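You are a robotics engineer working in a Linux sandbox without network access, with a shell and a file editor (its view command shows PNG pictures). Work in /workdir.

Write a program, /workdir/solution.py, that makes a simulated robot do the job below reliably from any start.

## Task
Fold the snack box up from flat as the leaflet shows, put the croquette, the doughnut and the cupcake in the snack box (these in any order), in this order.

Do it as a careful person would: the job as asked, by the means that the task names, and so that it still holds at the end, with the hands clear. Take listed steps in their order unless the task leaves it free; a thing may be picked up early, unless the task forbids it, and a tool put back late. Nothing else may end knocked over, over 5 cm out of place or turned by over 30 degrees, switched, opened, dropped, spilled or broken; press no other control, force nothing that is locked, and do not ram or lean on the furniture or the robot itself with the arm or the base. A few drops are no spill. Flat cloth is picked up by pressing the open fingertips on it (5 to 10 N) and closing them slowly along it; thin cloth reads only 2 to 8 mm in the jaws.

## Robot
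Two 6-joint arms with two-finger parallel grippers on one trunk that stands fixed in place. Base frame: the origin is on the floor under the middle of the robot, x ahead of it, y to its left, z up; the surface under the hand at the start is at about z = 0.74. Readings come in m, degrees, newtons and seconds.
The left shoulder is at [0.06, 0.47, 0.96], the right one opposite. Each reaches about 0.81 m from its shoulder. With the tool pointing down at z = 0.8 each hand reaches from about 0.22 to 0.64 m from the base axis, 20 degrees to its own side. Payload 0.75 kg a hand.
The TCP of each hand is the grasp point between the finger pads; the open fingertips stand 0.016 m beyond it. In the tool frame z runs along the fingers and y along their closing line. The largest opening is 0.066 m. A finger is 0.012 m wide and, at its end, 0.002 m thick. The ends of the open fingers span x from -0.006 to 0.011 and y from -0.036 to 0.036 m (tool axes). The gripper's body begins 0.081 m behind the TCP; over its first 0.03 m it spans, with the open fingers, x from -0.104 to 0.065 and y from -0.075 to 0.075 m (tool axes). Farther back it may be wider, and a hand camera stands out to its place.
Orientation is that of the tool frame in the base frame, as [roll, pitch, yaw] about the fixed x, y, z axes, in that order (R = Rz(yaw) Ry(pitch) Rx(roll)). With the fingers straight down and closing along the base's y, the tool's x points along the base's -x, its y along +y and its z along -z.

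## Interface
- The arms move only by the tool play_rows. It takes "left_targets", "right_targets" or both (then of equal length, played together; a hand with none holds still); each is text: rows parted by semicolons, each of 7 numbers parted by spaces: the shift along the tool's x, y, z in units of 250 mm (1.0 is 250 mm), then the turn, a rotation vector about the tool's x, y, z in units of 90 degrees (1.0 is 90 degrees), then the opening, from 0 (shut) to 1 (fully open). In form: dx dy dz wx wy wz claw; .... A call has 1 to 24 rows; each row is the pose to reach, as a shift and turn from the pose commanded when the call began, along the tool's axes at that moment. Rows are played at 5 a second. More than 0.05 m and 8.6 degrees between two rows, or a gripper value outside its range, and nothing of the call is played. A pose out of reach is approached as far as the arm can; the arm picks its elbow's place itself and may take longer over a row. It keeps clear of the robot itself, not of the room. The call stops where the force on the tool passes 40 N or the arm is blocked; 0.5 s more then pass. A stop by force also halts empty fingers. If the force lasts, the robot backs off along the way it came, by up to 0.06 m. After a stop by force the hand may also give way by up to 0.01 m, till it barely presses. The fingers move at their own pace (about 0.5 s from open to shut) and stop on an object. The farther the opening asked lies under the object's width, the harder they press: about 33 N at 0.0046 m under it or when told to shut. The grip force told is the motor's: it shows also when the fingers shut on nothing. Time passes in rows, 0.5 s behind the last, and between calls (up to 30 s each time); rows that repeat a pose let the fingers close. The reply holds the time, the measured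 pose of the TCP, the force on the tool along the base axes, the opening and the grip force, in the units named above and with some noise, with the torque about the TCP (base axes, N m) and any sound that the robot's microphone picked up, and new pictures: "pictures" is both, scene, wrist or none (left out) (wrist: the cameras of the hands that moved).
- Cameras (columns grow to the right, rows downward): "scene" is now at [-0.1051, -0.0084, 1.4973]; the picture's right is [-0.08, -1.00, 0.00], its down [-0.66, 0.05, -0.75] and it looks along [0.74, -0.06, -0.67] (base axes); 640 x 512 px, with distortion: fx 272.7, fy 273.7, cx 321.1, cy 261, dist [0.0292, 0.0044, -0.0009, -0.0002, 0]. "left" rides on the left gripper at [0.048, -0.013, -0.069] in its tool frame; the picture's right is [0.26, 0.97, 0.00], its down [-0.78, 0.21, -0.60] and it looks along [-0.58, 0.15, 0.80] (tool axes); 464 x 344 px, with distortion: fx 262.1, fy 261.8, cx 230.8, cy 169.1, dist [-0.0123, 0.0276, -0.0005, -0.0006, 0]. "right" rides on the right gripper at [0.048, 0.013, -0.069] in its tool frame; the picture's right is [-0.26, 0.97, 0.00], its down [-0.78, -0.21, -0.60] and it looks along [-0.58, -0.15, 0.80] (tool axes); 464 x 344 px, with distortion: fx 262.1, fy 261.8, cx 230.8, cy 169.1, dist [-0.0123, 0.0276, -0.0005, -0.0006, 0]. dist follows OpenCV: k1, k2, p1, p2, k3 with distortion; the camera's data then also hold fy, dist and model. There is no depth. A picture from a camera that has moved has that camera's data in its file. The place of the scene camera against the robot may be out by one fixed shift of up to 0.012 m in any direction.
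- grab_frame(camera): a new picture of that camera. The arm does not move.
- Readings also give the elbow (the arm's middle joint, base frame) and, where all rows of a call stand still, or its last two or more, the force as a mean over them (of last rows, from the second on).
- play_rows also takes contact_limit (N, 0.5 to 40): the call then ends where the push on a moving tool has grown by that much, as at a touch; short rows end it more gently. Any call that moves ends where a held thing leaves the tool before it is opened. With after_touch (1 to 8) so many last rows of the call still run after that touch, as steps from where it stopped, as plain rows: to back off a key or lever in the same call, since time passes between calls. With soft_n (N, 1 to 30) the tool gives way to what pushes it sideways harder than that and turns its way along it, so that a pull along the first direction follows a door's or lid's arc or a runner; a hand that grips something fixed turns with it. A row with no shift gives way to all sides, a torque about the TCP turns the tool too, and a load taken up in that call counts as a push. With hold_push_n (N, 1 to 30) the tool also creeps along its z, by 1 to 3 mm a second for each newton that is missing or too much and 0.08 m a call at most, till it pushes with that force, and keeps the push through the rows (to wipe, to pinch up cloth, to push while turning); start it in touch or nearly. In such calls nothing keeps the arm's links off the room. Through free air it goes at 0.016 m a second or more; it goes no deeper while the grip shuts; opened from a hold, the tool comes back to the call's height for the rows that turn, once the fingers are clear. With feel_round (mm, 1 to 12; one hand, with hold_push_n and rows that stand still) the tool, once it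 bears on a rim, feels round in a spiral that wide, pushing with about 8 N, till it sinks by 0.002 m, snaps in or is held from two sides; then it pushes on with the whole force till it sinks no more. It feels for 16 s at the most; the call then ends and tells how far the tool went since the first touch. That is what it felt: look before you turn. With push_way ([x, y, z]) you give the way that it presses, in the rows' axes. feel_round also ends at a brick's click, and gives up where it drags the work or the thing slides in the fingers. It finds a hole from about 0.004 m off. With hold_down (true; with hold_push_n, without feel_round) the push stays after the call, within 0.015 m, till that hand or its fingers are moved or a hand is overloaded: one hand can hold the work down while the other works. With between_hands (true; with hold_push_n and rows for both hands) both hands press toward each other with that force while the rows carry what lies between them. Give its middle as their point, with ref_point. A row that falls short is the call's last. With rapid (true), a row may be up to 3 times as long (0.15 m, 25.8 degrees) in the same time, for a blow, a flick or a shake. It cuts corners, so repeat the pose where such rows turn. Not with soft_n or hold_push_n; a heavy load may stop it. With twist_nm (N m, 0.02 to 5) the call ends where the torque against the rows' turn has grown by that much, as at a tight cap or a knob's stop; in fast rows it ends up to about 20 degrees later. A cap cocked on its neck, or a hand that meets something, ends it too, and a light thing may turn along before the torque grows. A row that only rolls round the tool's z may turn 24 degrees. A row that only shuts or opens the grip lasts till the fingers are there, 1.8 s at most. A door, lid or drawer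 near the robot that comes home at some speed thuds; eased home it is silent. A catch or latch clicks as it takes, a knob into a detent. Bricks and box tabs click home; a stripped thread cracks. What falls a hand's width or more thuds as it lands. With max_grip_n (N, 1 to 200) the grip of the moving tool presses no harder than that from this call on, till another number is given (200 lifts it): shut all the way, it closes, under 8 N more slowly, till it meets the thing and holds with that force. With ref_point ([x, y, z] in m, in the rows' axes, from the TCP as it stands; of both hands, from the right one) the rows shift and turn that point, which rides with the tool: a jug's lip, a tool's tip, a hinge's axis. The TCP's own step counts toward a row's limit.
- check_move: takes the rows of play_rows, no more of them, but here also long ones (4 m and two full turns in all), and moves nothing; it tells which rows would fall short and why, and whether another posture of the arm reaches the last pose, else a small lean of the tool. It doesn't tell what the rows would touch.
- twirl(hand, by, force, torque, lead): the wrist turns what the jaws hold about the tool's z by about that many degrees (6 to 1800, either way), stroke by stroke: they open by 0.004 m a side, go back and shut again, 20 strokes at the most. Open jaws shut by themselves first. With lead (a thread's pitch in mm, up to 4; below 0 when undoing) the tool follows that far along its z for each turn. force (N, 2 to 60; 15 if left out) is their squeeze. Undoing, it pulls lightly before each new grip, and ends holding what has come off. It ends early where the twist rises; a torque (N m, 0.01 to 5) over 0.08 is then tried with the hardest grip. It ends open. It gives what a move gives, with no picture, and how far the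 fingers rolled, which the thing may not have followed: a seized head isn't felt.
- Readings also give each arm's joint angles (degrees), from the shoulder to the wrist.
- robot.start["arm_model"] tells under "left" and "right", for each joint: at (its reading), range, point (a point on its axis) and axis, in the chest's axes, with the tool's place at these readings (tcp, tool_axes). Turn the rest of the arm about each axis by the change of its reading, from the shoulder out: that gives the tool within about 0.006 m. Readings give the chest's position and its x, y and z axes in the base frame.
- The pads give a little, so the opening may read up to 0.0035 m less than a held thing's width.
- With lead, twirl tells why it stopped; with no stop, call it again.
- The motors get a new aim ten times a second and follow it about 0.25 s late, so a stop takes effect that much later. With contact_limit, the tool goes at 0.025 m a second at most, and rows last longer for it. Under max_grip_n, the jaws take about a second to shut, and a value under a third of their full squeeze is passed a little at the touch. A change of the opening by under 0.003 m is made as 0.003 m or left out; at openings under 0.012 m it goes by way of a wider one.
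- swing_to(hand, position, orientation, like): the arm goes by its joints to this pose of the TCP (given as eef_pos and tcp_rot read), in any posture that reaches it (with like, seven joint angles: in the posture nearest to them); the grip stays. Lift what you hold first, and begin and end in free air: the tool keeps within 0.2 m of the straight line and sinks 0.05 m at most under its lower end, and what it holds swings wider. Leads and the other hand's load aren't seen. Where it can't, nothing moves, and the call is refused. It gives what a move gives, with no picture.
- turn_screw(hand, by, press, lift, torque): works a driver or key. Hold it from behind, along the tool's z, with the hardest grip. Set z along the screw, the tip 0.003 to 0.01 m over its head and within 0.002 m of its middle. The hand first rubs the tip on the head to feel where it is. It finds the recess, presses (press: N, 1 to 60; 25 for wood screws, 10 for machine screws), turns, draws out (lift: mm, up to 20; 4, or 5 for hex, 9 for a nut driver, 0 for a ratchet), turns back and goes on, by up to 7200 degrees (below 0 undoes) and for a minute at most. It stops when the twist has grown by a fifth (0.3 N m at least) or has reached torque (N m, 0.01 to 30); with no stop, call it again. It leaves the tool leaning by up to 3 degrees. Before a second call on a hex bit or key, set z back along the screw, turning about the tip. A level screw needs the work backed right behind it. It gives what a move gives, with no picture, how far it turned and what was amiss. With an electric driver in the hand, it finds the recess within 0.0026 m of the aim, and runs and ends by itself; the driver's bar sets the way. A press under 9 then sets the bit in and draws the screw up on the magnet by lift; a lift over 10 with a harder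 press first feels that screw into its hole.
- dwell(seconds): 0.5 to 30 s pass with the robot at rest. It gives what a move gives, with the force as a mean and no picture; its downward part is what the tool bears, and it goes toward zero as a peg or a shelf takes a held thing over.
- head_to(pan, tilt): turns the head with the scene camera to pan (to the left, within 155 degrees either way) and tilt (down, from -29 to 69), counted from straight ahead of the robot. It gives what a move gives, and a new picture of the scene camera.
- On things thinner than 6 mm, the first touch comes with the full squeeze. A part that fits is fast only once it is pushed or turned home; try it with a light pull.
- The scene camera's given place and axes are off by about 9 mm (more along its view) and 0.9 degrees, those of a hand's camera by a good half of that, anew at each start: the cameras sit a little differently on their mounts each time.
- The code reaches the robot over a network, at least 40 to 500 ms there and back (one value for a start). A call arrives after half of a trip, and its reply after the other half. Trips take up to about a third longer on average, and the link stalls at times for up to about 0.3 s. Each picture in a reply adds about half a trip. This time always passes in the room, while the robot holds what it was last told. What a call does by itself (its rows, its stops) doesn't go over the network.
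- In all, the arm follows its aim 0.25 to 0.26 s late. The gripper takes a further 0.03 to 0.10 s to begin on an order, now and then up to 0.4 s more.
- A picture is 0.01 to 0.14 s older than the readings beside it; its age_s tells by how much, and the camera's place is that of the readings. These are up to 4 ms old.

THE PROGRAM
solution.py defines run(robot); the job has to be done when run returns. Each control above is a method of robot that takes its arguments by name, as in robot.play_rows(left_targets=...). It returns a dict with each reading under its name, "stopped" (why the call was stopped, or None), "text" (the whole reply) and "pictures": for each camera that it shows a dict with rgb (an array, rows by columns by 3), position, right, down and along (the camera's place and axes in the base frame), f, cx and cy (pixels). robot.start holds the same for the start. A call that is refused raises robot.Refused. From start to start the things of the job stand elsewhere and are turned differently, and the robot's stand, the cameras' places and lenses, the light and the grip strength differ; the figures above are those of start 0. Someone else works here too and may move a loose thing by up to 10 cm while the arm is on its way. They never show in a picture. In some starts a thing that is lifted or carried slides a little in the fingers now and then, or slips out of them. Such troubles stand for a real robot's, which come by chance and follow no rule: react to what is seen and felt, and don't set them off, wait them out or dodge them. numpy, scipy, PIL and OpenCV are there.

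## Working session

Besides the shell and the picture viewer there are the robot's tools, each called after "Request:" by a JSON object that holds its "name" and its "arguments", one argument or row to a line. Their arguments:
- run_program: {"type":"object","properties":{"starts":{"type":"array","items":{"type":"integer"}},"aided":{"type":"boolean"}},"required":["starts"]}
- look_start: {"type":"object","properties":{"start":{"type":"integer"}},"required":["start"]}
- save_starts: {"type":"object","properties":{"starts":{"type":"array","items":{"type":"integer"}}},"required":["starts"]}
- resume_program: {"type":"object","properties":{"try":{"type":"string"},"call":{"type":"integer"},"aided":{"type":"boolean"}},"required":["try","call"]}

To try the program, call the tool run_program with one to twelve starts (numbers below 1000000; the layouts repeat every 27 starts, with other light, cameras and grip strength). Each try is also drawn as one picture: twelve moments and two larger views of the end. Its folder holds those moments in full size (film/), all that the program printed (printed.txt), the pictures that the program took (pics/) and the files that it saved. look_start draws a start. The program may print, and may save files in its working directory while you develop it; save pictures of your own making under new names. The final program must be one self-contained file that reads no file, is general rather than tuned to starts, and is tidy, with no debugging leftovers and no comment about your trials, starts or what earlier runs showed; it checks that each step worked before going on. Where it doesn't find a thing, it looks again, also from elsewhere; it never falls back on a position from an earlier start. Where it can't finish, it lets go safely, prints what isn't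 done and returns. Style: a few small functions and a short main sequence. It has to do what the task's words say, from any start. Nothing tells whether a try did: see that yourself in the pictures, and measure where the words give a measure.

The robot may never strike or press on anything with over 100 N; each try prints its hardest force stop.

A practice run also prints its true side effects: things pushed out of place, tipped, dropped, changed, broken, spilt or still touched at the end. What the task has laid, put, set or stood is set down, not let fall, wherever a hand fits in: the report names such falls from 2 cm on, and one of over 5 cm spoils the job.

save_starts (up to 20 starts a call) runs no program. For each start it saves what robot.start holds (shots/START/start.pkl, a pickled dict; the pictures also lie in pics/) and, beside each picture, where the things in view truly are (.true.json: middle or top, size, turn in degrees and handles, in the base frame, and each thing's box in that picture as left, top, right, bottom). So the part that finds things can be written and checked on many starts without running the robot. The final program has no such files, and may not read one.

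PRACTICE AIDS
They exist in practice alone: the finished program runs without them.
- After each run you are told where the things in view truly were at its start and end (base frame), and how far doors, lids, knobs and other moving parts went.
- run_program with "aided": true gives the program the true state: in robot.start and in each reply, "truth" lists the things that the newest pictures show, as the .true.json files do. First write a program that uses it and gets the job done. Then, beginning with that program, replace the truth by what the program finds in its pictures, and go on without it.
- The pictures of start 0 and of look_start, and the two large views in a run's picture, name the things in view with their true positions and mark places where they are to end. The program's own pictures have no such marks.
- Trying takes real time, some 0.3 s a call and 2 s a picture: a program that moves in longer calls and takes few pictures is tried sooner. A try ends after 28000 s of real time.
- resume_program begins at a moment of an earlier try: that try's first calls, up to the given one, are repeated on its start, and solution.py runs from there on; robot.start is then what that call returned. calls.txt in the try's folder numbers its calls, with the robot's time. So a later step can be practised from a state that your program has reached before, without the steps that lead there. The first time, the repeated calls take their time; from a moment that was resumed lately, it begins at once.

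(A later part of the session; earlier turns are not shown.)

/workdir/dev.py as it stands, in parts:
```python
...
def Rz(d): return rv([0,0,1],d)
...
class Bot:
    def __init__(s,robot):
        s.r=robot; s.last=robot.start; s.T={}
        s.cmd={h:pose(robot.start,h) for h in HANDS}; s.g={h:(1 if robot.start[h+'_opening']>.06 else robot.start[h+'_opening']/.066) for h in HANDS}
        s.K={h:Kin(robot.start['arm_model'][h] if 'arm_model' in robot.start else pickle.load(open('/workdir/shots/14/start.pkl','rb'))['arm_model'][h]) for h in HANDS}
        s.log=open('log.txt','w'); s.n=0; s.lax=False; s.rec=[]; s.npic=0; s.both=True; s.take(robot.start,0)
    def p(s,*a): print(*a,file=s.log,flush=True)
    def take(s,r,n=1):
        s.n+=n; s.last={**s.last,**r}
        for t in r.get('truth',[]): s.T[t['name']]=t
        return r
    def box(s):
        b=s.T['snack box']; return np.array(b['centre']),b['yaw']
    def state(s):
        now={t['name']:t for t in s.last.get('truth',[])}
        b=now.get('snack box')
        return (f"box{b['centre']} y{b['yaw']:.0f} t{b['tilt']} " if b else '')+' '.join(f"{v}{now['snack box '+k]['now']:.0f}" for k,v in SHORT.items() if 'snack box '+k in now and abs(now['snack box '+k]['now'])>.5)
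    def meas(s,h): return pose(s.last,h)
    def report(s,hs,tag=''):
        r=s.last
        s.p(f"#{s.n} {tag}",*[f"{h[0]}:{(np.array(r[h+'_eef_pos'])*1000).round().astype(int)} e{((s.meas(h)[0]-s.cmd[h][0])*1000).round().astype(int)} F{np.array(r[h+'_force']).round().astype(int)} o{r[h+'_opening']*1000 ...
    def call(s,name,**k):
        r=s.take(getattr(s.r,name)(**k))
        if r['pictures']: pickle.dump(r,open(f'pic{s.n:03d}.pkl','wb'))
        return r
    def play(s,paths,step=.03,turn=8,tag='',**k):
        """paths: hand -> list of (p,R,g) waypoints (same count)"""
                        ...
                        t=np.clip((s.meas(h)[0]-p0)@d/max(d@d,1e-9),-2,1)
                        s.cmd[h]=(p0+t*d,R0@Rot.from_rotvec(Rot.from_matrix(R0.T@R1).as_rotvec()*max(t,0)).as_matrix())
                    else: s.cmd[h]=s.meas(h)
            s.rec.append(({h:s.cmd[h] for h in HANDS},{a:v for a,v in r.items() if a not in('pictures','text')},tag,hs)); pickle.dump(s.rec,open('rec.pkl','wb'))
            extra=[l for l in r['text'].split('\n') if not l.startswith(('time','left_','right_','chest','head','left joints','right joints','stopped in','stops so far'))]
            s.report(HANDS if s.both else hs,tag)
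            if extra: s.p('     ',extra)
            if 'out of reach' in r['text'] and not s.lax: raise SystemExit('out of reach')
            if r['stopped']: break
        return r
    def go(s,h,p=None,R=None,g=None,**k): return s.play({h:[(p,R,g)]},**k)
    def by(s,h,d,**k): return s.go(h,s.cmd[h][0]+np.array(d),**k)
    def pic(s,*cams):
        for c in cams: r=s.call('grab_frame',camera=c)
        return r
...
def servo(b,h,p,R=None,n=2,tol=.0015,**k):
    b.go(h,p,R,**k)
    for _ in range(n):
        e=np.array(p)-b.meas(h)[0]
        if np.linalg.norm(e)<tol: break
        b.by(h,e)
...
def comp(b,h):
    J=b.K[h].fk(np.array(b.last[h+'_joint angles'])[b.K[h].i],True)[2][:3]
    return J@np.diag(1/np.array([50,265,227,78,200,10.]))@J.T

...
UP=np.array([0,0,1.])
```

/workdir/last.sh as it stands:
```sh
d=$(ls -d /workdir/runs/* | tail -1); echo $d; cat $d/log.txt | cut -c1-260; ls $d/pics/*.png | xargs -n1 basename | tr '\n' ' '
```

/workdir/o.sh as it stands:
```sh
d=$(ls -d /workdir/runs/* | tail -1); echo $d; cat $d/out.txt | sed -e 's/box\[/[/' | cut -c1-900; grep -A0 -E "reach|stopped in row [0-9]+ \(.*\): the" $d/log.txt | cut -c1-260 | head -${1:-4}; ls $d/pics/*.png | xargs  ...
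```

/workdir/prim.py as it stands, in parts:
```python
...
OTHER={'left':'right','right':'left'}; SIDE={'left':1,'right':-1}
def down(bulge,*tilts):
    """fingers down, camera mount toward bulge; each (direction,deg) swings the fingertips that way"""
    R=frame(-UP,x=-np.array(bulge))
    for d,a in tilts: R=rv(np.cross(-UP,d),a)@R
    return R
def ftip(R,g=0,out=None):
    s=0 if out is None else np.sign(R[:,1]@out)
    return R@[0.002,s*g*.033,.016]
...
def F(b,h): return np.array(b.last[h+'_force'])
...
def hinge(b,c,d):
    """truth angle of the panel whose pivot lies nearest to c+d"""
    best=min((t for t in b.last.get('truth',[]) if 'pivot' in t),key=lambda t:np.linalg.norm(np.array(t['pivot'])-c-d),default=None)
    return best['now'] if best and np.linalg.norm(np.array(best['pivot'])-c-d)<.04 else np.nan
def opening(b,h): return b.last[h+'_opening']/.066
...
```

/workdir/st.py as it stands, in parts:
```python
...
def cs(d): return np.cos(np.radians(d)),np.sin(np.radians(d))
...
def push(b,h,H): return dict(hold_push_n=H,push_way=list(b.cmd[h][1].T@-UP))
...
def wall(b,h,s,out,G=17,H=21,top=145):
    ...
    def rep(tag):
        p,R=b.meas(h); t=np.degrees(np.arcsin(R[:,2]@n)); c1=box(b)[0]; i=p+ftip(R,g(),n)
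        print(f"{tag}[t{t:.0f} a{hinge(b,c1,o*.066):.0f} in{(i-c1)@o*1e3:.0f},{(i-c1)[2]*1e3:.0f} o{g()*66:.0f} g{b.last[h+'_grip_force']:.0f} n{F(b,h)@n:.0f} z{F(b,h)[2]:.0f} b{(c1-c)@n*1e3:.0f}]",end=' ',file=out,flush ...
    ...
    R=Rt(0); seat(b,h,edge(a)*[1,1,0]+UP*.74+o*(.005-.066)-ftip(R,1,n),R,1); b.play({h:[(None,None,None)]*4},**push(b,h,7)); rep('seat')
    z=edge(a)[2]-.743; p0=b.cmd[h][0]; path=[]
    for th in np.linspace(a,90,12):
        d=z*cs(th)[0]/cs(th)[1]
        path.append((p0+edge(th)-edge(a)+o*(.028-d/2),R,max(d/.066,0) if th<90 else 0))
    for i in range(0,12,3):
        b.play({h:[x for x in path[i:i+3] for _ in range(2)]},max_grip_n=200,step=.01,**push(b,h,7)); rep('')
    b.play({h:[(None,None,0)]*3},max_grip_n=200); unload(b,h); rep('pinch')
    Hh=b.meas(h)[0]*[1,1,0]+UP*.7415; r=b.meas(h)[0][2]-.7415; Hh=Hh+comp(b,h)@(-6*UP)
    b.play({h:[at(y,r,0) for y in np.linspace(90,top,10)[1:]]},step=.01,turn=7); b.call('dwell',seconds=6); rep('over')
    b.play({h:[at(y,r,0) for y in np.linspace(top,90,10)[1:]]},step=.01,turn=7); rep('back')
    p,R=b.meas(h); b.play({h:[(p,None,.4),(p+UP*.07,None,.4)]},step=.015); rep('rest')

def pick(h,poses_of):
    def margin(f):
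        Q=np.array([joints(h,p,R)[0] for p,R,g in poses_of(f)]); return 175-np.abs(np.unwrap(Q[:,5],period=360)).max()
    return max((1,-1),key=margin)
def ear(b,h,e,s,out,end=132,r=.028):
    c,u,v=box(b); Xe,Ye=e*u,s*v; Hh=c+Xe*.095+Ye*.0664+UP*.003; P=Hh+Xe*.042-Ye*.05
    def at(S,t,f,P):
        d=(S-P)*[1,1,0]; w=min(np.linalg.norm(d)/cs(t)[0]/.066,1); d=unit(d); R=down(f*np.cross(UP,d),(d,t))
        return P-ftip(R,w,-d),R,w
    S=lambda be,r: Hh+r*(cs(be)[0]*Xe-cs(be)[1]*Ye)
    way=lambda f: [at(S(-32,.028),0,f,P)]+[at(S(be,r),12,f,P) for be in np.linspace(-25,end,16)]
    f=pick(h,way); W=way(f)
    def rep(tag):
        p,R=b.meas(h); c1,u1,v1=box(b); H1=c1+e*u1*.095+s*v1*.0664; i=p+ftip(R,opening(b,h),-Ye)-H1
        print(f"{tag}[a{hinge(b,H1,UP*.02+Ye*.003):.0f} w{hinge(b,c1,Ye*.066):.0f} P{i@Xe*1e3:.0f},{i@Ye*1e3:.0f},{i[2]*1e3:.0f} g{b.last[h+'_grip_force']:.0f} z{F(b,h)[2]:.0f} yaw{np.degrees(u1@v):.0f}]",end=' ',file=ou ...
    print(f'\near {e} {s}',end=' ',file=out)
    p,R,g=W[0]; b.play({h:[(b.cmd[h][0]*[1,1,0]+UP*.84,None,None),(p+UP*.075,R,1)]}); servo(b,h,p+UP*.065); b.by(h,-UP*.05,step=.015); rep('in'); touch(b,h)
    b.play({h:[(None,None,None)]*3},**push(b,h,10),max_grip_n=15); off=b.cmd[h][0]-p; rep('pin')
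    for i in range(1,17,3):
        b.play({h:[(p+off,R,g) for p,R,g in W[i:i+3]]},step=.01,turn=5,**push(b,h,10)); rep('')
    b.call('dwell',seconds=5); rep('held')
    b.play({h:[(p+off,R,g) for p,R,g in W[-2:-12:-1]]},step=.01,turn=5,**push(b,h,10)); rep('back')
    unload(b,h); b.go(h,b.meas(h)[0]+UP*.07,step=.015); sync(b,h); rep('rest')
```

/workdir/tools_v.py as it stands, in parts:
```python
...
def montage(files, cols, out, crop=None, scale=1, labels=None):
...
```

Request:
{"name": "run_program", "arguments": {
  "starts": [16],
  "aided": true
}}

```text
start 16: the program ran to its end; ended at 257 s after 165 calls; force stops 0; side effects: none; picture: runs/043_start16/film.png
truly, at the start (base frame, m): snack box middle [0.371, 0.198, 0.741], turned 84.0 degrees; croquette middle [0.377, -0.23, 0.759], turned 78.0 degrees; snack box inside top [0.367, 0.199, 0.743], turned 84.0 degrees; doughnut middle [0.46, -0.247, 0.756], turned 78.0 degrees; cupcake middle [0.546, -0.265, 0.763], turned 78.0 degrees; snack box left outer wall middle [0.357, 0.077, 0.741], turned to 0.0 degrees (shut 90.0, open 0.0); snack box back wall middle [0.281, 0.209, 0.741], turned to 0.0 degrees (shut 90.0, open 0.0); snack box left back ear middle [0.268, 0.085, 0.741], turned to 0.0 degrees (shut 90.0, open 0.0); snack box left wall top middle [0.354, 0.05, 0.741], turned to 0.0 degrees (shut 90.0, open 0.0); snack box left inner wall middle [0.351, 0.023, 0.741], turned to 0.0 degrees (shut 90.0, open 0.0); snack box front wall middle [0.461, 0.188, 0.741], turned to 0.0 degrees (shut 90.0, open 0.0); snack box left front ear middle [0.446, 0.065, 0.741], turned to 0.0 degrees (shut 90.0, open 0.0); snack box right outer wall middle [0.385, 0.32, 0.741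], turned to 0.0 degrees (shut 90.0, open 0.0); snack box right back ear middle [0.296, 0.332, 0.741], turned to 0.0 degrees (shut 90.0, open 0.0); cake tray middle [0.46, -0.247, 0.746], turned 78.0 degrees; snack box right wall top middle [0.388, 0.347, 0.741], turned to 0.0 degrees (shut 90.0, open 0.0)
truly, at the end (base frame, m): snack box middle [0.431, 0.199, 0.741], turned 75.0 degrees; croquette middle [0.377, -0.23, 0.759], turned 78.0 degrees; snack box inside top [0.427, 0.2, 0.743], turned 75.0 degrees; doughnut middle [0.46, -0.247, 0.756], turned 78.0 degrees; cupcake middle [0.546, -0.265, 0.763], turned 78.0 degrees; snack box right back ear middle [0.395, 0.337, 0.764], turned to -1.1 degrees (shut 90.0, open 0.0); cake tray middle [0.46, -0.247, 0.746], turned 78.0 degrees; snack box right inner wall middle [0.476, 0.37, 0.742], turned to -0.1 degrees (shut 90.0, open 0.0); snack box right wall top middle [0.469, 0.344, 0.742], turned to -0.0 degrees (shut 90.0, open 0.0); snack box right outer wall middle [0.462, 0.318, 0.742], turned to 0.1 degrees (shut 90.0, open 0.0); snack box back wall middle [0.364, 0.217, 0.765], turned to 82.0 degrees (shut 90.0, open 0.0); snack box right front ear middle [0.536, 0.3, 0.762], turned to -0.9 degrees (shut 90.0, open 0.0); snack box left inner wall middle [0.386, 0.028, 0.742], turned to -0.0 degrees (shut 90.0, open 0.0); snack box left wall top middle [0.393, 0.054, 0.742], turned to -0.1 degrees (shut 90.0, open 0.0); snack box left front ear middle [0.473, 0.06, 0.762], turned to -0.9 degrees (shut 90.0, open 0.0); snack box front wall middle [0.505, 0.18, 0.764], turned to 66.9 degrees (shut 90.0, open 0.0)
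truly, parts that move: snack box left outer wall turns from 90 (shut) to 0 (open) degrees: 0 at the start, 0 to 0.8 on the way, 0.1 at the end; snack box back wall turns from 90 (shut) to 0 (open) degrees: 0 at the start, 0 to 140.1 on the way, 82 at the end; snack box left back ear turns from 90 (shut) to 0 (open) degrees: 0 at the start, -7.7 to 0.8 on the way, -1.1 at the end; snack box left wall top turns from 90 (shut) to 0 (open) degrees: 0 at the start, -0.1 to 0 on the way, -0.1 at the end; snack box left inner wall turns from 90 (shut) to 0 (open) degrees: 0 at the start, -0.1 to 0 on the way, -0 at the end; snack box front wall turns from 90 (shut) to 0 (open) degrees: 0 at the start, 0 to 143.2 on the way, 66.9 at the end; snack box left front ear turns from 90 (shut) to 0 (open) degrees: 0 at the start, -14.2 to 0.1 on the way, -0.9 at the end; snack box right outer wall turns from 90 (shut) to 0 (open) degrees: 0 at the start, 0 to 0.9 on the way, 0.1 at the end
```

```bash
cd /workdir; ./o.sh | sed 's/lv[-0-9,]*/lv/'
```

```text
/workdir/runs/043_start16

1 rest 0.1 dr5[t-8 a0 in53,3 o65 g0 n-2 z23 b-0] lv[t3 a0 in54,4 o65 g0 n-0 z21 b2] sq[t3 a1 in54,4 o60 g16 n-8 z21 b-0] [t-6 a12 in54,4 o59 g14 n-7 z24 b-0] [t-14 a22 in54,3 o58 g12 n-6 z23 b1] [t-22 a10 in56,3 o48 g0 n-3 z22 b2] 
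1 rest 9.9 dr4[t-7 a10 in52,3 o66 g0 n-3 z17 b2] lv[t4 a10 in52,5 o66 g0 n2 z17 b6] sq[t4 a10 in56,4 o57 g10 n-6 z16 b6] [t-6 a22 in56,3 o56 g9 n-6 z19 b6] [t-16 a34 in56,3 o55 g6 n-4 z18 b6] [t-26 a37 in66,3 o48 g2 n-4 z13 b12] 
1 rest 16.1 dr4[t-8 a16 in52,4 o66 g0 n-2 z18 b2] lv[t4 a16 in52,5 o66 g0 n2 z15 b5] sq[t4 a16 in54,4 o57 g10 n-6 z15 b5] [t-6 a29 in54,3 o55 g10 n-4 z18 b5] [t-16 a41 in55,3 o54 g9 n-3 z17 b5] [t-26 a50 in61,3 o48 g5 n-4 z16 b8] 
1 rest 25.5 seat[t-2 a26 in50,4 o66 g0 n4 z9 b-1] [t-3 a36 in76,11 o29 g12 n2 z6 b-4] [t-3 a49 in80,19 o18 g21 n-5 z7 b-5] [t-3 a68 in76,28 o9 g16 n-6 z9 b-5] [t-3 a90 in65,31 o2 g33 n1 z11 b-5] pinch[t-3 a91 in65,31 o2 g33 n0 z10 b-5] over[t-58 a143 in45,21 o2 g33 n-1 z3 b-5] back[t-3 a94 in63,33 o2 g32 n2 z1 b-4] rest[t-1 a84 in45,95 o27 g0 n-1 z-1 b-3] 
-1 rest 0.7 dr1[t-1 a1 in52,3 o65 g0 n-10 z19 b5] lv[t2 a1 in52,4 o66 g0 n-4 z23 b11] sq[t2 a1 in58,3 o56 g16 n-8 z17 b11] [t-7 a11 in60,3 o54 g16 n-13 z23 b16] [t-15 a21 in60,4 o54 g14 n-11 z23 b17] [t-24 a31 in59,5 o53 g11 n-12 z22 b17] 
-1 rest 12.6 dr1[t-1 a13 in52,3 o64 g0 n-9 z16 b7] lv[t2 a13 in51,3 o66 g2 n-3 z22 b13] sq[t2 a13 in57,3 o55 g5 n-7 z11 b13] [t-8 a25 in57,3 o54 g10 n-7 z16 b15] [t-18 a38 in58,4 o53 g5 n-7 z17 b16] [t-28 a49 in59,6 o50 g6 n-8 z18 b16] 
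-1 rest 24.1 seat[t3 a24 in47,4 o66 g2 n-3 z10 b0] [t4 a35 in77,10 o26 g7 n2 z6 b6] [t4 a49 in80,18 o16 g13 n-2 z8 b6] [t4 a66 in74,24 o8 g4 n0 z0 b7] [t1 a88 in67,25 o2 g33 n-6 z9 b-5] pinch[t0 a88 in67,25 o2 g33 n-6 z9 b-5] over[t-52 a140 in47,19 o2 g33 n0 z11 b-6] back[t1 a89 in67,25 o2 g33 n-2 z12 b-7] rest[t0 a82 in61,87 o27 g0 n0 z-2 b-7] 
#157  l:[366 209 780] e[0 0 0] F[0 0 0] o8 | box[0.444, 0.191, 0.742] y75 t1 F83 B66 lfe-1 rfe-1 stopped in row 6 (left hand): the held thing left the tool; the commanded pose is now the measured one
000_left.png 000_right.png 000_scene.png 002_scene.png 013_scene.png 198_scene.png 
```

```bash
cd /workdir; ./last.sh | tail -12 | cut -c1-200; python3 -c "
from tools_v import *
import glob
f=sorted(glob.glob('runs/043_start16/film/*')); print([x.split('/')[-1] for x in f])"
```

```text
#153 touch l:[358 212 759] e[ 4 -6  0] F[ 0 -1  6] o66 | box[0.438, 0.197, 0.741] y78 t0 F83 B24 lfe-1 lbe1 rfe-1 stopped in row 2 (left hand): touch
#154  l:[358 212 759] e[ 4 -6  0] F[-2  2 10] o66 | box[0.438, 0.197, 0.741] y78 t0 F83 B24 lfe-1 lbe1 rfe-1 
#155  l:[355 212 765] e[11 -8 -3] F[2 0 6] o26 | box[0.444, 0.194, 0.741] y77 t0 F83 B35 lfe-1 
#156  l:[357 212 773] e[ 8 -8 -5] F[-1  3  8] o16 | box[0.444, 0.194, 0.741] y77 t0 F83 B49 lfe-1 rfe-1 lo1 
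#157  l:[366 209 780] e[0 0 0] F[0 0 0] o8 | box[0.444, 0.191, 0.742] y75 t1 F83 B66 lfe-1 rfe-1 stopped in row 6 (left hand): the held thing left the tool; the commanded pose is now the measured one
#158  l:[367 213 781] e[-4 -2 -6] F[-6  2  9] o2 | box[0.433, 0.198, 0.741] y75 t0 F83 B88 lfe-1 rfe-1 
#159  l:[367 213 781] e[-3 -2 -6] F[-5  2  9] o2 | box[0.433, 0.198, 0.741] y75 t0 F83 B88 lfe-1 rfe-1 
#160  l:[398 203 771] e[ 2 -5 11] F[ 1  0 12] o2 | box[0.433, 0.198, 0.741] y75 t0 F52 B138 lfe-1 lbe-3 rfe-1 rbe-3 
#162  l:[365 214 781] e[ 1 -1  5] F[-1  1 12] o2 | box[0.431, 0.199, 0.742] y75 t0 F67 B89 lfe-1 lbe-1 rfe-1 rbe-1 
#163  l:[359 217 843] e[-6  4 -8] F[ 0  0 -2] o27 | box[0.431, 0.199, 0.741] y75 t0 F67 B82 lfe-1 lbe-1 rfe-1 rbe-1 
#164  l:[294 447 947] e[-6 -3 -3] F[ 2  0 -1] o27 | box[0.431, 0.199, 0.741] y75 t0 F67 B82 lfe-1 rfe-1 rbe-1 
000_left.png 000_right.png 000_scene.png 002_scene.png 013_scene.png 198_scene.png 
['00_0s.png', '01_15s.png', '02_32s.png', '03_48s.png', '04_66s.png', '05_87s.png', '06_107s.png', '07_133s.png', '08_159s.png', '09_189s.png', '10_233s.png', '11_257s.png']
```

View /workdir/runs/043_start16/film.png

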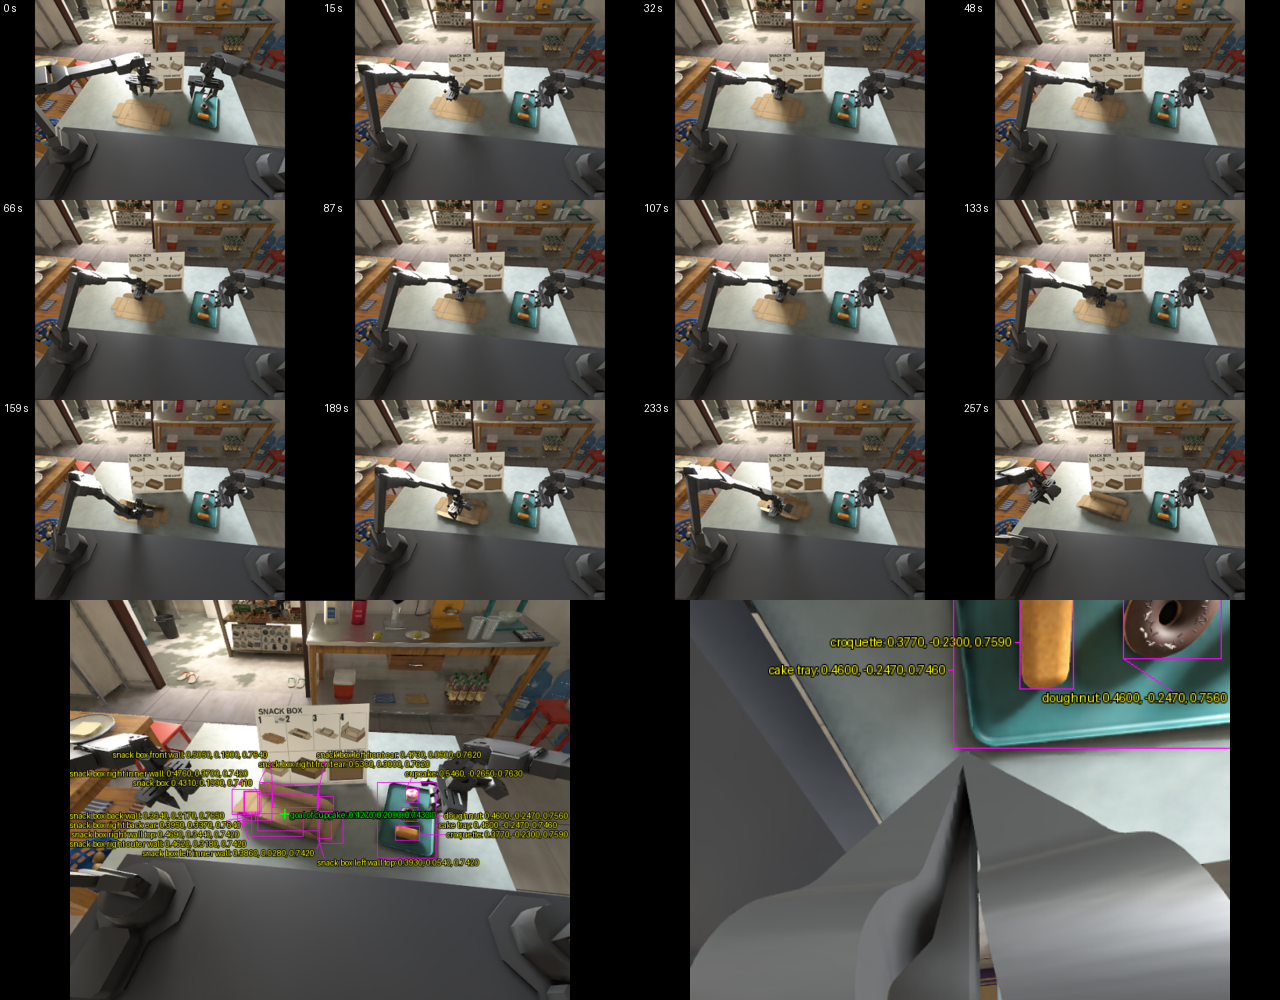

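```bash
cd /workdir
python3 - <<'E'
s=open('dev.py').read()
s=s.replace("s.both=True; s.take(robot.start,0)","""s.both=True; s.take(robot.start,0)
        if robot.start['time']>0:
            import glob
            for f in sorted(glob.glob('/workdir/runs/*/rec.pkl'))[::-1]:
                try: m=[x for x in pickle.load(open(f,'rb')) if abs(x[1]['time']-robot.start['time'])<.05 and np.allclose(x[1]['left_eef_pos'],robot.start['left_eef_pos'],atol=.001)]
                except Exception: continue
                if m: s.cmd=dict(m[0][0]); s.p('cmd from',f); break""")
s=s.replace("            if r['stopped']: break\n        return r","""            if r['stopped'] and 'held thing left' in r['stopped'] and not s.lax:
                i=a+int(re.search(r'in row (\\d+)',r['stopped']).group(1))
                return s.play({h:rows[h][min(i,N-1):] for h in hs},step=step*1.5,turn=turn,tag=tag,**k)
            if r['stopped']: break
        return r""")
open('dev.py','w').write(s)
s=open('st.py').read()
a=s.index("    Hh=b.meas(h)[0]*[1,1,0]+UP*.7415"); b=s.index("def pick")
s=s[:a]+'''    overfold(b,h,s,top); rep('rest')
def overfold(b,h,s,top):
    c,u,v=box(b); o=s*v; n=-o
    def at(th,r,g): return (Hh+(o*cs(th)[0]+UP*cs(th)[1])*r,down(-u,(n,90-th)),g)
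    Hh=b.meas(h)[0]*[1,1,0]+UP*.7415; r=b.meas(h)[0][2]-.7415; Hh=Hh+comp(b,h)@(-6*UP)
    b.play({h:[at(y,r,0) for y in np.linspace(90,top,10)[1:]]},step=.01,turn=7); b.call('dwell',seconds=6); b.report([h],'over')
    b.play({h:[at(y,r,0) for y in np.linspace(top,90,10)[1:]]},step=.01,turn=7)
    p,R=b.meas(h); b.play({h:[(p,None,.4),(p+UP*.07,None,.4)]},step=.015); b.report([h],'rest')
'''+s[b:]
open('st.py','w').write(s)
E
cat > solution.py <<'E'
import sys; sys.path.insert(0,'/workdir')
from st import *
def run(robot):
    b=Bot(robot); b.both=False; out=open('out.txt','w'); h='left'; b.g[h]=0
    b.pic('scene'); overfold(b,h,-1,136)
    for e in (1,-1):
        for s in (1,-1):
            b.go(h,[.3,.45,.95]); b.pic('scene')
            ear(b,h,e,s,out)
    b.go(h,[.3,.45,.95]); b.pic('scene')
E
python3 fake.py 16 | tail -5
```

```text
call 3 left [ 37  60  11  17 130 -51] spare-1
fake ok
```

Request:
{"name": "resume_program", "arguments": {
  "try": "043_start16",
  "call": 159,
  "aided": true
}}

```text
start 16: the program crashed; ended at 333 s after 46 calls; force stops 0; side effects: none; picture: runs/044_start16/film.png
truly, at the start (base frame, m): snack box middle [0.371, 0.198, 0.741], turned 84.0 degrees; croquette middle [0.377, -0.23, 0.759], turned 78.0 degrees; snack box inside top [0.367, 0.199, 0.743], turned 84.0 degrees; doughnut middle [0.46, -0.247, 0.756], turned 78.0 degrees; cupcake middle [0.546, -0.265, 0.763], turned 78.0 degrees; snack box left outer wall middle [0.357, 0.077, 0.741], turned to 0.0 degrees (shut 90.0, open 0.0); snack box back wall middle [0.281, 0.209, 0.741], turned to 0.0 degrees (shut 90.0, open 0.0); snack box left back ear middle [0.268, 0.085, 0.741], turned to 0.0 degrees (shut 90.0, open 0.0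); snack box left wall top middle [0.354, 0.05, 0.741], turned to 0.0 degrees (shut 90.0, open 0.0); snack box left inner wall middle [0.351, 0.023, 0.741], turned to 0.0 degrees (shut 90.0, open 0.0); snack box front wall middle [0.461, 0.188, 0.741], turned to 0.0 degrees (shut 90.0, open 0.0); snack box left front ear middle [0.446, 0.065, 0.741], turned to 0.0 degrees (shut 90.0, open 0.0); snack box right outer wall middle [0.385, 0.32, 0.741], turned to 0.0 degrees (shut 90.0, open 0.0); snack box right back ear middle [0.296, 0.332, 0.741], turned to 0.0 degrees (shut 90.0, open 0.0); cake tray middle [0.46, -0.247, 0.746], turned 78.0 degrees; snack box right wall top middle [0.388, 0.347, 0.741], turned to 0.0 degrees (shut 90.0, open 0.0)
truly, at the end (base frame, m): snack box middle [0.481, 0.201, 0.742], turned 97.0 degrees; croquette middle [0.377, -0.23, 0.759], turned 78.0 degrees; snack box inside top [0.477, 0.2, 0.743], turned 97.0 degrees; doughnut middle [0.46, -0.247, 0.756], turned 78.0 degrees; cupcake middle [0.546, -0.265, 0.763], turned 78.0 degrees; snack box left front ear middle [0.564, 0.086, 0.764], turned to -0.9 degrees (shut 90.0, open 0.0); snack box left outer wall middle [0.495, 0.079, 0.742], turned to 0.2 degrees (shut 90.0, open 0.0); snack box left wall top middle [0.498, 0.052, 0.742], turned to -0.1 degrees (shut 90.0, open 0.0); snack box left inner wall middle [0.501, 0.025, 0.742], turned to -0.0 degrees (shut 90.0, open 0.0); snack box front wall middle [0.55, 0.209, 0.766], turned to 83.1 degrees (shut 90.0, open 0.0); snack box leaflet middle [0.68, 0.123, 0.873], turned -82.0 degrees; snack box left back ear middle [0.424, 0.069, 0.764], turned to -1.2 degrees (shut 90.0, open 0.0); snack box back wall middle [0.41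, 0.193, 0.765], turned to 79.1 degrees (shut 90.0, open 0.0); snack box right front ear middle [0.534, 0.332, 0.764], turned to 1.2 degrees (shut 90.0, open 0.0); cake tray middle [0.46, -0.247, 0.746], turned 78.0 degrees; snack box right outer wall middle [0.466, 0.323, 0.742], turned to -0.0 degrees (shut 90.0, open 0.0)
truly, parts that move: snack box left outer wall turns from 90 (shut) to 0 (open) degrees: 0 at the start, -0.1 to 0.8 on the way, 0.2 at the end; snack box back wall turns from 90 (shut) to 0 (open) degrees: 0 at the start, 0 to 135.3 on the way, 79.1 at the end; snack box left back ear turns from 90 (shut) to 0 (open) degrees: 0 at the start, -1.3 to 0.8 on the way, -1.2 at the end; snack box left wall top turns from 90 (shut) to 0 (open) degrees: 0 at the start, -0.1 to 0 on the way, -0.1 at the end; snack box left inner wall turns from 90 (shut) to 0 (open) degrees: 0 at the start, -0.1 to 0 on the way, -0 at the end; snack box front wall turns from 90 (shut) to 0 (open) degrees: 0 at the start, 0 to 143.2 on the way, 83.1 at the end; snack box left front ear turns from 90 (shut) to 0 (open) degrees: 0 at the start, -14.2 to 0.1 on the way, -0.9 at the end; snack box right outer wall turns from 90 (shut) to 0 (open) degrees: 0 at the start, -1.3 to 0.9 on the way, -0 at the end
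out of reach
```

```bash
cd /workdir; ./o.sh; ./last.sh | head -8 | cut -c1-200
```

```text
/workdir/runs/044_start16

ear 1 1 in[a-1 w66 P45,-28,26 g0 z2 yaw-6] pin[a-1 w67 P45,-29,3 g0 z8 yaw-6] [a0 w69 P46,-28,3 g0 z11 yaw-6] [a3 w85 P45,-22,4 g0 z12 yaw-6] [a2 w104 P44,-20,4 g0 z11 yaw-6] [a-2 w104 P45,-16,4 g0 z10 yaw1] [a-1 w99 P44,-16,4 g0 z12 yaw1] [a-1 w98 P44,-17,4 g0 z12 yaw1] held[a-1 w97 P44,-17,4 g0 z12 yaw1] back[a1 w84 P49,-16,4 g0 z13 yaw2] rest[a1 w84 P48,-15,68 g0 z-2 yaw1] 
ear 1 -1 in[a-1 w78 P42,-51,19 g0 z1 yaw0] pin[a-1 w78 P41,-53,3 g0 z14 yaw0] [a6 w97 P39,-52,4 g0 z14 yaw0] [a11 w103 P43,-41,4 g3 z11 yaw-4] [a12 w103 P51,-22,4 g2 z11 yaw-19] [a7 w104 P53,-20,4 g1 z12 yaw-21] [a0 w93 P54,-19,4 g0 z8 yaw-21] [a0 w93 P54,-19,4 g0 z10 yaw-21] held[a0 w93 P54,-19,4 g1 z10 yaw-21] back[a2 w83 P51,-15,4 g0 z13 yaw-22] rest[a1 w79 P51,-10,65 g0 z-2 yaw-22] 
ear -1 1 
      ['left hand out of reach, approached as far as the arm can: row 19 (row 19: joint 2 at its end (1 is at the shoulder); short by 0.028 m and 1.0 degrees)']
193_scene.png 200_scene.png 221_scene.png 242_scene.png /workdir/runs/044_start16
cmd from /workdir/runs/043_start16/rec.pkl
#2  l:[396 203 772] e[ 4 -5  8] F[ 1 -2 21] o2 | box[0.433, 0.198, 0.741] y75 t0 F70 B135 lfe-1 rfe-1 
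#3 over l:[396 203 772] e[ 4 -5  8] F[ 1  0 22] o2 | box[0.433, 0.198, 0.741] y75 t0 F70 B135 lfe-1 lbe-1 rfe-1 rbe-1 
#4  l:[368 213 781] e[ 4 -2  5] F[-6  3 29] o2 | box[0.433, 0.198, 0.742] y75 t0 F70 B91 lfe-1 lbe-1 rfe-1 rbe-1 
#5  l:[364 217 832] e[ -4   4 -19] F[ 0  0 -2] o26 | box[0.433, 0.198, 0.741] y75 t0 F70 B79 lfe-1 lbe-1 rfe-1 rbe-1 
#5 rest l:[364 217 832] e[ -4   4 -19] F[ 0  0 -2] o26 | box[0.433, 0.198, 0.741] y75 t0 F70 B79 lfe-1 lbe-1 rfe-1 rbe-1 
#6  l:[299 448 939] e[ -1  -2 -11] F[ 2 -1  1] o26 | box[0.433, 0.198, 0.741] y75 t0 F70 B79 lfe-1 rfe-1 rbe-1 
```

```bash
cd /workdir
python3 -c "
import pickle,glob,json
for f in ['runs/044_start16/rec.pkl']:
  for c,r,t,h in pickle.load(open(f,'rb')):
    L=[t for t in r.get('truth',[]) if 'leaflet' in t['name']]
    if L: print(L[0]); break
for n in range(27):
  for c in ['scene','left','right']:
    L=[t for t in json.load(open(f'shots/{n}/pics/000_{c}.true.json'))['things'] if 'leaflet' in t['name']]
    if L: print(n,L[0]['centre'],L[0]['yaw'],end='; '); break
"; python3 -c "
import cv2
from tools_v import *
im=cv2.imread('runs/044_start16/pics/200_scene.png'); montage([im],1,'v/a.png',crop=(190,150,490,350),scale=4)"
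```

```text
{'name': 'snack box leaflet', 'centre': [0.68, 0.123, 0.873], 'size': [0.42, 0.193, 0.265], 'yaw': -82.0, 'tilt': 0, 'foot_top_z': [0.74, 1.005]}
```

View /workdir/v/a.png

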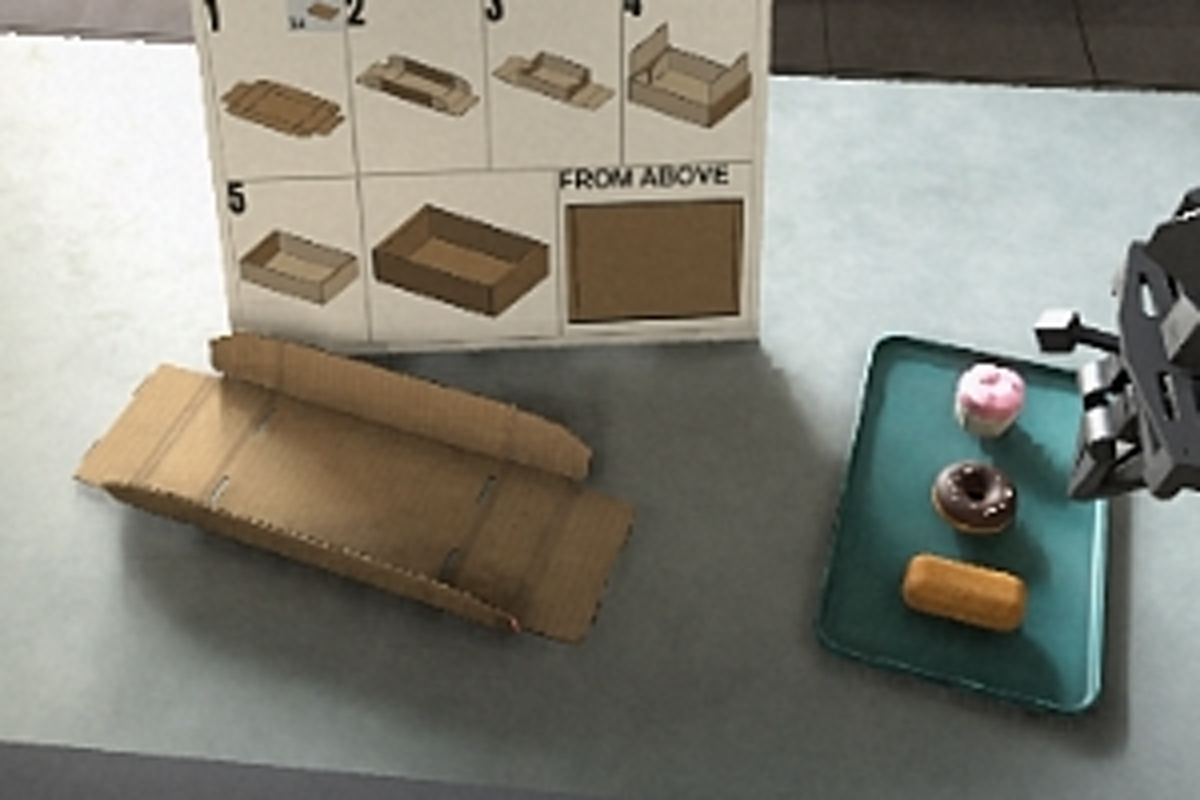

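```bash
cd /workdir; sed -n '158,170p' runs/044_start16/calls.txt | cut -c1-100
python3 - <<'E'
s=open('st.py').read()
s=s[:s.index("def ear(")]
s+='''
def st(b,out,tag,*hs): print(tag,' '.join(f"{h[0]}F{F(b,h).round().astype(int)}o{opening(b,h)*66:.0f}" for h in hs),b.state().replace('box',''),*[l for l in b.last['text'].split('\\n') if 'sound' in l or 'heard' in l],file=out,flush=True)
def grab(b,h,out,lean=35,x=.02):
    c,u,v=box(b); k=SIDE[h]; a=hinge(b,c,-v*.066); R=down(-k*u,(-k*u,lean),(v,90-a)); p=c+k*u*x-v*(.0664+.032*cs(a)[0])+UP*.034
    b.play({h:[(p-R[:,2]*.06+UP*.06,R,.55),(p-R[:,2]*.06,R,.55)]}); servo(b,h,p-R[:,2]*.06); servo(b,h,p,step=.015)
    b.play({h:[(None,None,0)]*4},max_grip_n=200); st(b,out,'grab',h)
def carry(b,h,out,to,yaw):
    c,u,v=box(b); Q=Rz(yaw-np.degrees(np.arctan2(v[1],v[0]))); p,R=b.meas(h); to=np.array([*to,.74]); q=to+Q@(p-c)
    b.by(h,UP*.012); servo(b,h,q+UP*.008,Q@b.cmd[h][1],step=.02,turn=5); st(b,out,'carried',h)
def bear(b,h,out,n=10):
    b.play({h:[(None,None,None)]*8},hold_down=True,**push(b,h,n)); st(b,out,'bear',h)
def tipto(P,R,g=0,d=None): return (P-ftip(R,g,d),R,g)
def ears(b,h,out,end=138,r=.047):
    k=SIDE[h]
    for s in (-1,1):
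        c,u,v=box(b); Xe,Ye=k*u,s*v; Hh=c+Xe*.095+Ye*.0664+UP*.012; R=down(v,(-Xe,33))
        S=lambda be: Hh+r*(cs(be)[0]*Xe-cs(be)[1]*Ye); p=tipto(S(-28),R)[0]
        b.play({h:[(p+UP*.07,R,0)]}); servo(b,h,p+UP*.05); servo(b,h,p,step=.015); off=b.cmd[h][0]-b.meas(h)[0]
        B=np.linspace(-28,end,16)
        for i in range(1,16,3):
            b.play({h:[tipto(S(be)+off,R) for be in B[i:i+3]]},step=.008); st(b,out,f'ear{s} {B[i+2]:.0f} e{((b.meas(h)[0]+ftip(R)-S(B[i+2]))*1e3).round()}',h,OTHER[h])
        b.call('dwell',seconds=5)
        b.play({h:[tipto(S(be)+off,R) for be in np.linspace(end,60,7)]+[tipto(S(60)+off+UP*.06+Xe*.03,R)]},step=.012); st(b,out,'rest',h,OTHER[h])
'''
open('st.py','w').write(s)
E
cat > solution.py <<'E'
import sys; sys.path.insert(0,'/workdir')
from st import *
def run(robot):
    b=Bot(robot); out=open('out.txt','w'); b.g={'left':.4,'right':0}
    b.pic('scene'); grab(b,'left',out); carry(b,'left',out,[.38,.15],0); bear(b,'left',out)
    ears(b,'right',out); b.pic('scene')
E
python3 fake.py 16 | tail -5
```

```text
158 239.9 s play_rows
159 241.1 s play_rows
160 241.2 s grab_frame
161 243.9 s play_rows
162 250.5 s dwell
163 252.9 s play_rows
164 254.7 s play_rows
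165 257.1 s play_rows
166 257.2 s grab_frame
167 261.9 s play_rows
168 263.6 s play_rows
169 264.4 s play_rows
170 265.2 s play_rows
call 2 left [  75   65  163 -135  128  122] spare460
fake ok
```

Request:
{"name": "resume_program", "arguments": {
  "try": "044_start16",
  "call": 165,
  "aided": true
}}

```text
start 16: the program ran to its end; ended at 324 s after 41 calls; force stops 1, the hardest at 41 N; side effects: snack box back is still touched; picture: runs/045_start16/film.png
truly, at the start (base frame, m): snack box middle [0.371, 0.198, 0.741], turned 84.0 degrees; croquette middle [0.377, -0.23, 0.759], turned 78.0 degrees; snack box inside top [0.367, 0.199, 0.743], turned 84.0 degrees; doughnut middle [0.46, -0.247, 0.756], turned 78.0 degrees; cupcake middle [0.546, -0.265, 0.763], turned 78.0 degrees; snack box left outer wall middle [0.357, 0.077, 0.741], turned to 0.0 degrees (shut 90.0, open 0.0); snack box back wall middle [0.281, 0.209, 0.741], turned to 0.0 degrees (shut 90.0, open 0.0); snack box left back ear middle [0.268, 0.085, 0.741], turned to 0.0 degrees (shut 90.0, open 0.0); snack box left wall top middle [0.354, 0.05, 0.741], turned to 0.0 degrees (shut 90.0, open 0.0); snack box left inner wall middle [0.351, 0.023, 0.741], turned to 0.0 degrees (shut 90.0, open 0.0); snack box front wall middle [0.461, 0.188, 0.741], turned to 0.0 degrees (shut 90.0, open 0.0); snack box left front ear middle [0.446, 0.065, 0.741], turned to 0.0 degrees (shut 90.0, open 0.0); snack box right outer wall middle [0.385, 0.32, 0.741], turned to 0.0 degrees (shut 90.0, open 0.0); snack box right back ear middle [0.296, 0.332, 0.741], turned to 0.0 degrees (shut 90.0, open 0.0); cake tray middle [0.46, -0.247, 0.746], turned 78.0 degrees; snack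 box right wall top middle [0.388, 0.347, 0.741], turned to 0.0 degrees (shut 90.0, open 0.0)
truly, at the end (base frame, m): snack box middle [0.383, 0.148, 0.741], turned 91.0 degrees; croquette middle [0.377, -0.23, 0.759], turned 78.0 degrees; snack box inside top [0.379, 0.148, 0.743], turned 91.0 degrees; doughnut middle [0.46, -0.247, 0.756], turned 78.0 degrees; cupcake middle [0.546, -0.265, 0.763], turned 78.0 degrees; snack box back wall middle [0.311, 0.147, 0.765], turned to 77.1 degrees (shut 90.0, open 0.0); snack box left front ear middle [0.429, 0.051, 0.771], turned to 83.0 degrees (shut 90.0, open 0.0); snack box left wall top middle [0.386, -0.001, 0.742], turned to 0.0 degrees (shut 90.0, open 0.0); snack box left inner wall middle [0.387, -0.028, 0.742], turned to -0.0 degrees (shut 90.0, open 0.0); snack box left outer wall middle [0.386, 0.026, 0.742], turned to 0.0 degrees (shut 90.0, open 0.0); snack box right back ear middle [0.308, 0.271, 0.764], turned to -1.2 degrees (shut 90.0, open 0.0); snack box left back ear middle [0.313, 0.023, 0.764], turned to -1.6 degrees (shut 90.0, open 0.0); snack box right outer wall middle [0.38, 0.271, 0.742], turned to 0.3 degrees (shut 90.0, open 0.0); snack box front wall middle [0.455, 0.15, 0.765], turned to 75.3 degrees (shut 90.0, open 0.0); snack box right wall top middle [0.379, 0.298, 0.742], turned to -0.1 degrees (shut 90.0, open 0.0); snack box right inner wall middle [0.379, 0.325, 0.742], turned to -0.1 degrees (shut 90.0, open 0.0)
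truly, parts that move: snack box left outer wall turns from 90 (shut) to 0 (open) degrees: 0 at the start, 0 to 0.9 on the way, 0 at the end; snack box back wall turns from 90 (shut) to 0 (open) degrees: 0 at the start, 0 to 135.3 on the way, 77.1 at the end; snack box left back ear turns from 90 (shut) to 0 (open) degrees: 0 at the start, -3.5 to 6 on the way, -1.6 at the end; snack box left wall top turns from 90 (shut) to 0 (open) degrees: 0 at the start, -0.1 to 0 on the way, 0 at the end; snack box left inner wall turns from 90 (shut) to 0 (open) degrees: 0 at the start, -0.1 to 0 on the way, -0 at the end; snack box front wall turns from 90 (shut) to 0 (open) degrees: 0 at the start, 0 to 83.1 on the way, 75.3 at the end; snack box left front ear turns from 90 (shut) to 0 (open) degrees: 0 at the start, -1 to 142.3 on the way, 83 at the end; snack box right outer wall turns from 90 (shut) to 0 (open) degrees: 0 at the start, 0 to 0.4 on the way, 0.3 at the end
```

```bash
cd /workdir; ./o.sh
```

```text
/workdir/runs/045_start16
grab lF[0 0 1]o2 [0.43, 0.196, 0.742] y72 t0 F70 B78 lfe-1 lbe-1 rfe-1 rbe-1
carried lF[ 1  1 -2]o2 [0.375, 0.151, 0.746] y90 t3 F70 B75 lfe-1 lbe-1 rfe-1 rbe-1
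bear lF[-4  6 14]o2 [0.38, 0.145, 0.742] y90 t0 F70 B77 lfe-1 lbe-1 rfe-1 rbe-1
ear-1 5 e[-10.  -3.  -5.] rF[-3 -3  2]o0 lF[0 0 0]o2 [0.382, 0.147, 0.742] y91 t0 F70 B77 lfe-1 lbe-2 rbe-1 lo1
ear-1 38 e[-10.  -3.  -5.] rF[-3 -4  1]o0 lF[0 0 1]o2 [0.382, 0.147, 0.742] y91 t0 F70 B77 lfe-1 lbe-2 rbe-1 lo1
ear-1 72 e[-8. -3. -6.] rF[-2 -3  1]o0 lF[-1  0  1]o2 [0.382, 0.147, 0.742] y91 t0 F70 B77 lfe-1 lbe-2 rbe-1 lo1
ear-1 105 e[-5. -5. -6.] rF[-3 -4  2]o0 lF[0 0 1]o2 [0.382, 0.147, 0.742] y91 t0 F70 B77 lfe-1 lbe-2 rbe-1 lo1
ear-1 138 e[-5. -6. -6.] rF[-2 -4  1]o0 lF[ 0 -1  0]o2 [0.382, 0.147, 0.742] y91 t0 F70 B77 lfe-1 lbe-2 rbe-1 lo1
rest rF[ 2  2 -3]o0 lF[-1  0  0]o2 [0.382, 0.147, 0.742] y91 t0 F70 B77 lfe-1 lbe-2 rbe-1
ear1 5 e[ -0.  -4. -13.] rF[ 4  4 -1]o0 lF[-1  0  0]o2 [0.382, 0.147, 0.741] y91 t0 F76 B77 lfe8 lbe-2 rbe-1
ear1 38 e[  1.  -5. -12.] rF[ 5  2 -2]o0 lF[-1  0  1]o2 [0.382, 0.147, 0.741] y91 t0 F83 B77 lfe29 lbe-2 rbe-1
ear1 72 e[-2. -7. -9.] rF[-2 -3  0]o0 lF[0 0 1]o2 [0.382, 0.147, 0.742] y91 t0 F80 B77 lfe60 lbe-2 rbe-1
ear1 105 e[-1. -4. -1.] rF[-3 -5  1]o0 lF[0 1 0]o2 [0.383, 0.147, 0.742] y91 t0 F75 B77 lfe98 lbe-2 rbe-1
ear1 138 e[-2. -3. -2.] rF[-4 -6  1]o0 lF[1 1 0]o2 [0.383, 0.148, 0.742] y91 t0 F75 B77 lfe142 lbe-2 rbe-1
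rest rF[ 3  4 -2]o0 lF[1 0 0]o2 [0.383, 0.148, 0.741] y91 t0 F75 B77 lfe83 lbe-2 rbe-1
#18  l:[314 166 774] e[  6   0 -24] F[0 1 1] o2 r:[310   8 792] e[0 0 0] F[-1  0  0] o0 | box[0.382, 0.147, 0.742] y91 t0 F70 B78 lfe-1 lbe5 rbe-1 lo1 stopped in row 1 (right hand): the force on the tool passed its limit at 41 N (the readings are from after th
202_scene.png 246_scene.png 
```

```bash
cd /workdir; ./last.sh | sed -n '14,24p' | sed 's/l:\[.*\] o[0-9]* r:/r:/' | cut -c1-330
```

```text
#13  r:[ 330 -248  948] e[ 0  2 -1] F[ 0  0 -1] o0 | box[0.375, 0.151, 0.746] y90 t3 F70 B75 lfe-1 lbe-1 rfe-1 rbe-1 
#14  r:[ 330 -248  948] e[ 0  2 -1] F[1 0 0] o0 | box[0.38, 0.145, 0.742] y90 t0 F70 B77 lfe-1 lbe-1 rfe-1 rbe-1 
#15  r:[294  -2 833] e[ 0 -2 -2] F[-1 -3  2] o0 | box[0.38, 0.145, 0.742] y90 t0 F70 B77 lfe-1 lbe-1 rbe-1 
#16  r:[295   0 816] e[1 1 0] F[ 0 -2  1] o0 | box[0.38, 0.145, 0.742] y90 t0 F70 B77 lfe-1 lbe-1 rbe-1 
#17  r:[303   4 788] e[ 9  4 22] F[ -7 -19  27] o0 | box[0.381, 0.147, 0.742] y91 t0 F70 B79 lfe-1 lbe6 rbe-1 lo1 
#18  r:[310   8 792] e[0 0 0] F[-1  0  0] o0 | box[0.382, 0.147, 0.742] y91 t0 F70 B78 lfe-1 lbe5 rbe-1 lo1 stopped in row 1 (right hand): the force on the tool passed its limit at 41 N (the readings are from after th
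#19  r:[301   1 771] e[7 1 6] F[1 0 1] o0 | box[0.382, 0.147, 0.742] y91 t0 F70 B77 lfe-1 lbe-4 rbe-1 lo1 
#20  r:[310  -8 761] e[-3 -2  1] F[-3 -3  2] o0 | box[0.382, 0.147, 0.742] y91 t0 F70 B77 lfe-1 lbe-2 rbe-1 lo1 
#21  r:[335   2 760] e[-3 -2  1] F[-3 -4  1] o0 | box[0.382, 0.147, 0.742] y91 t0 F70 B77 lfe-1 lbe-2 rbe-1 lo1 
#22  r:[352  23 759] e[-1 -2  0] F[-2 -3  1] o0 | box[0.382, 0.147, 0.742] y91 t0 F70 B77 lfe-1 lbe-2 rbe-1 lo1 
#23  r:[356  48 759] e[ 2 -4 -1] F[-3 -4  2] o0 | box[0.382, 0.147, 0.742] y91 t0 F70 B77 lfe-1 lbe-2 rbe-1 lo1 
```

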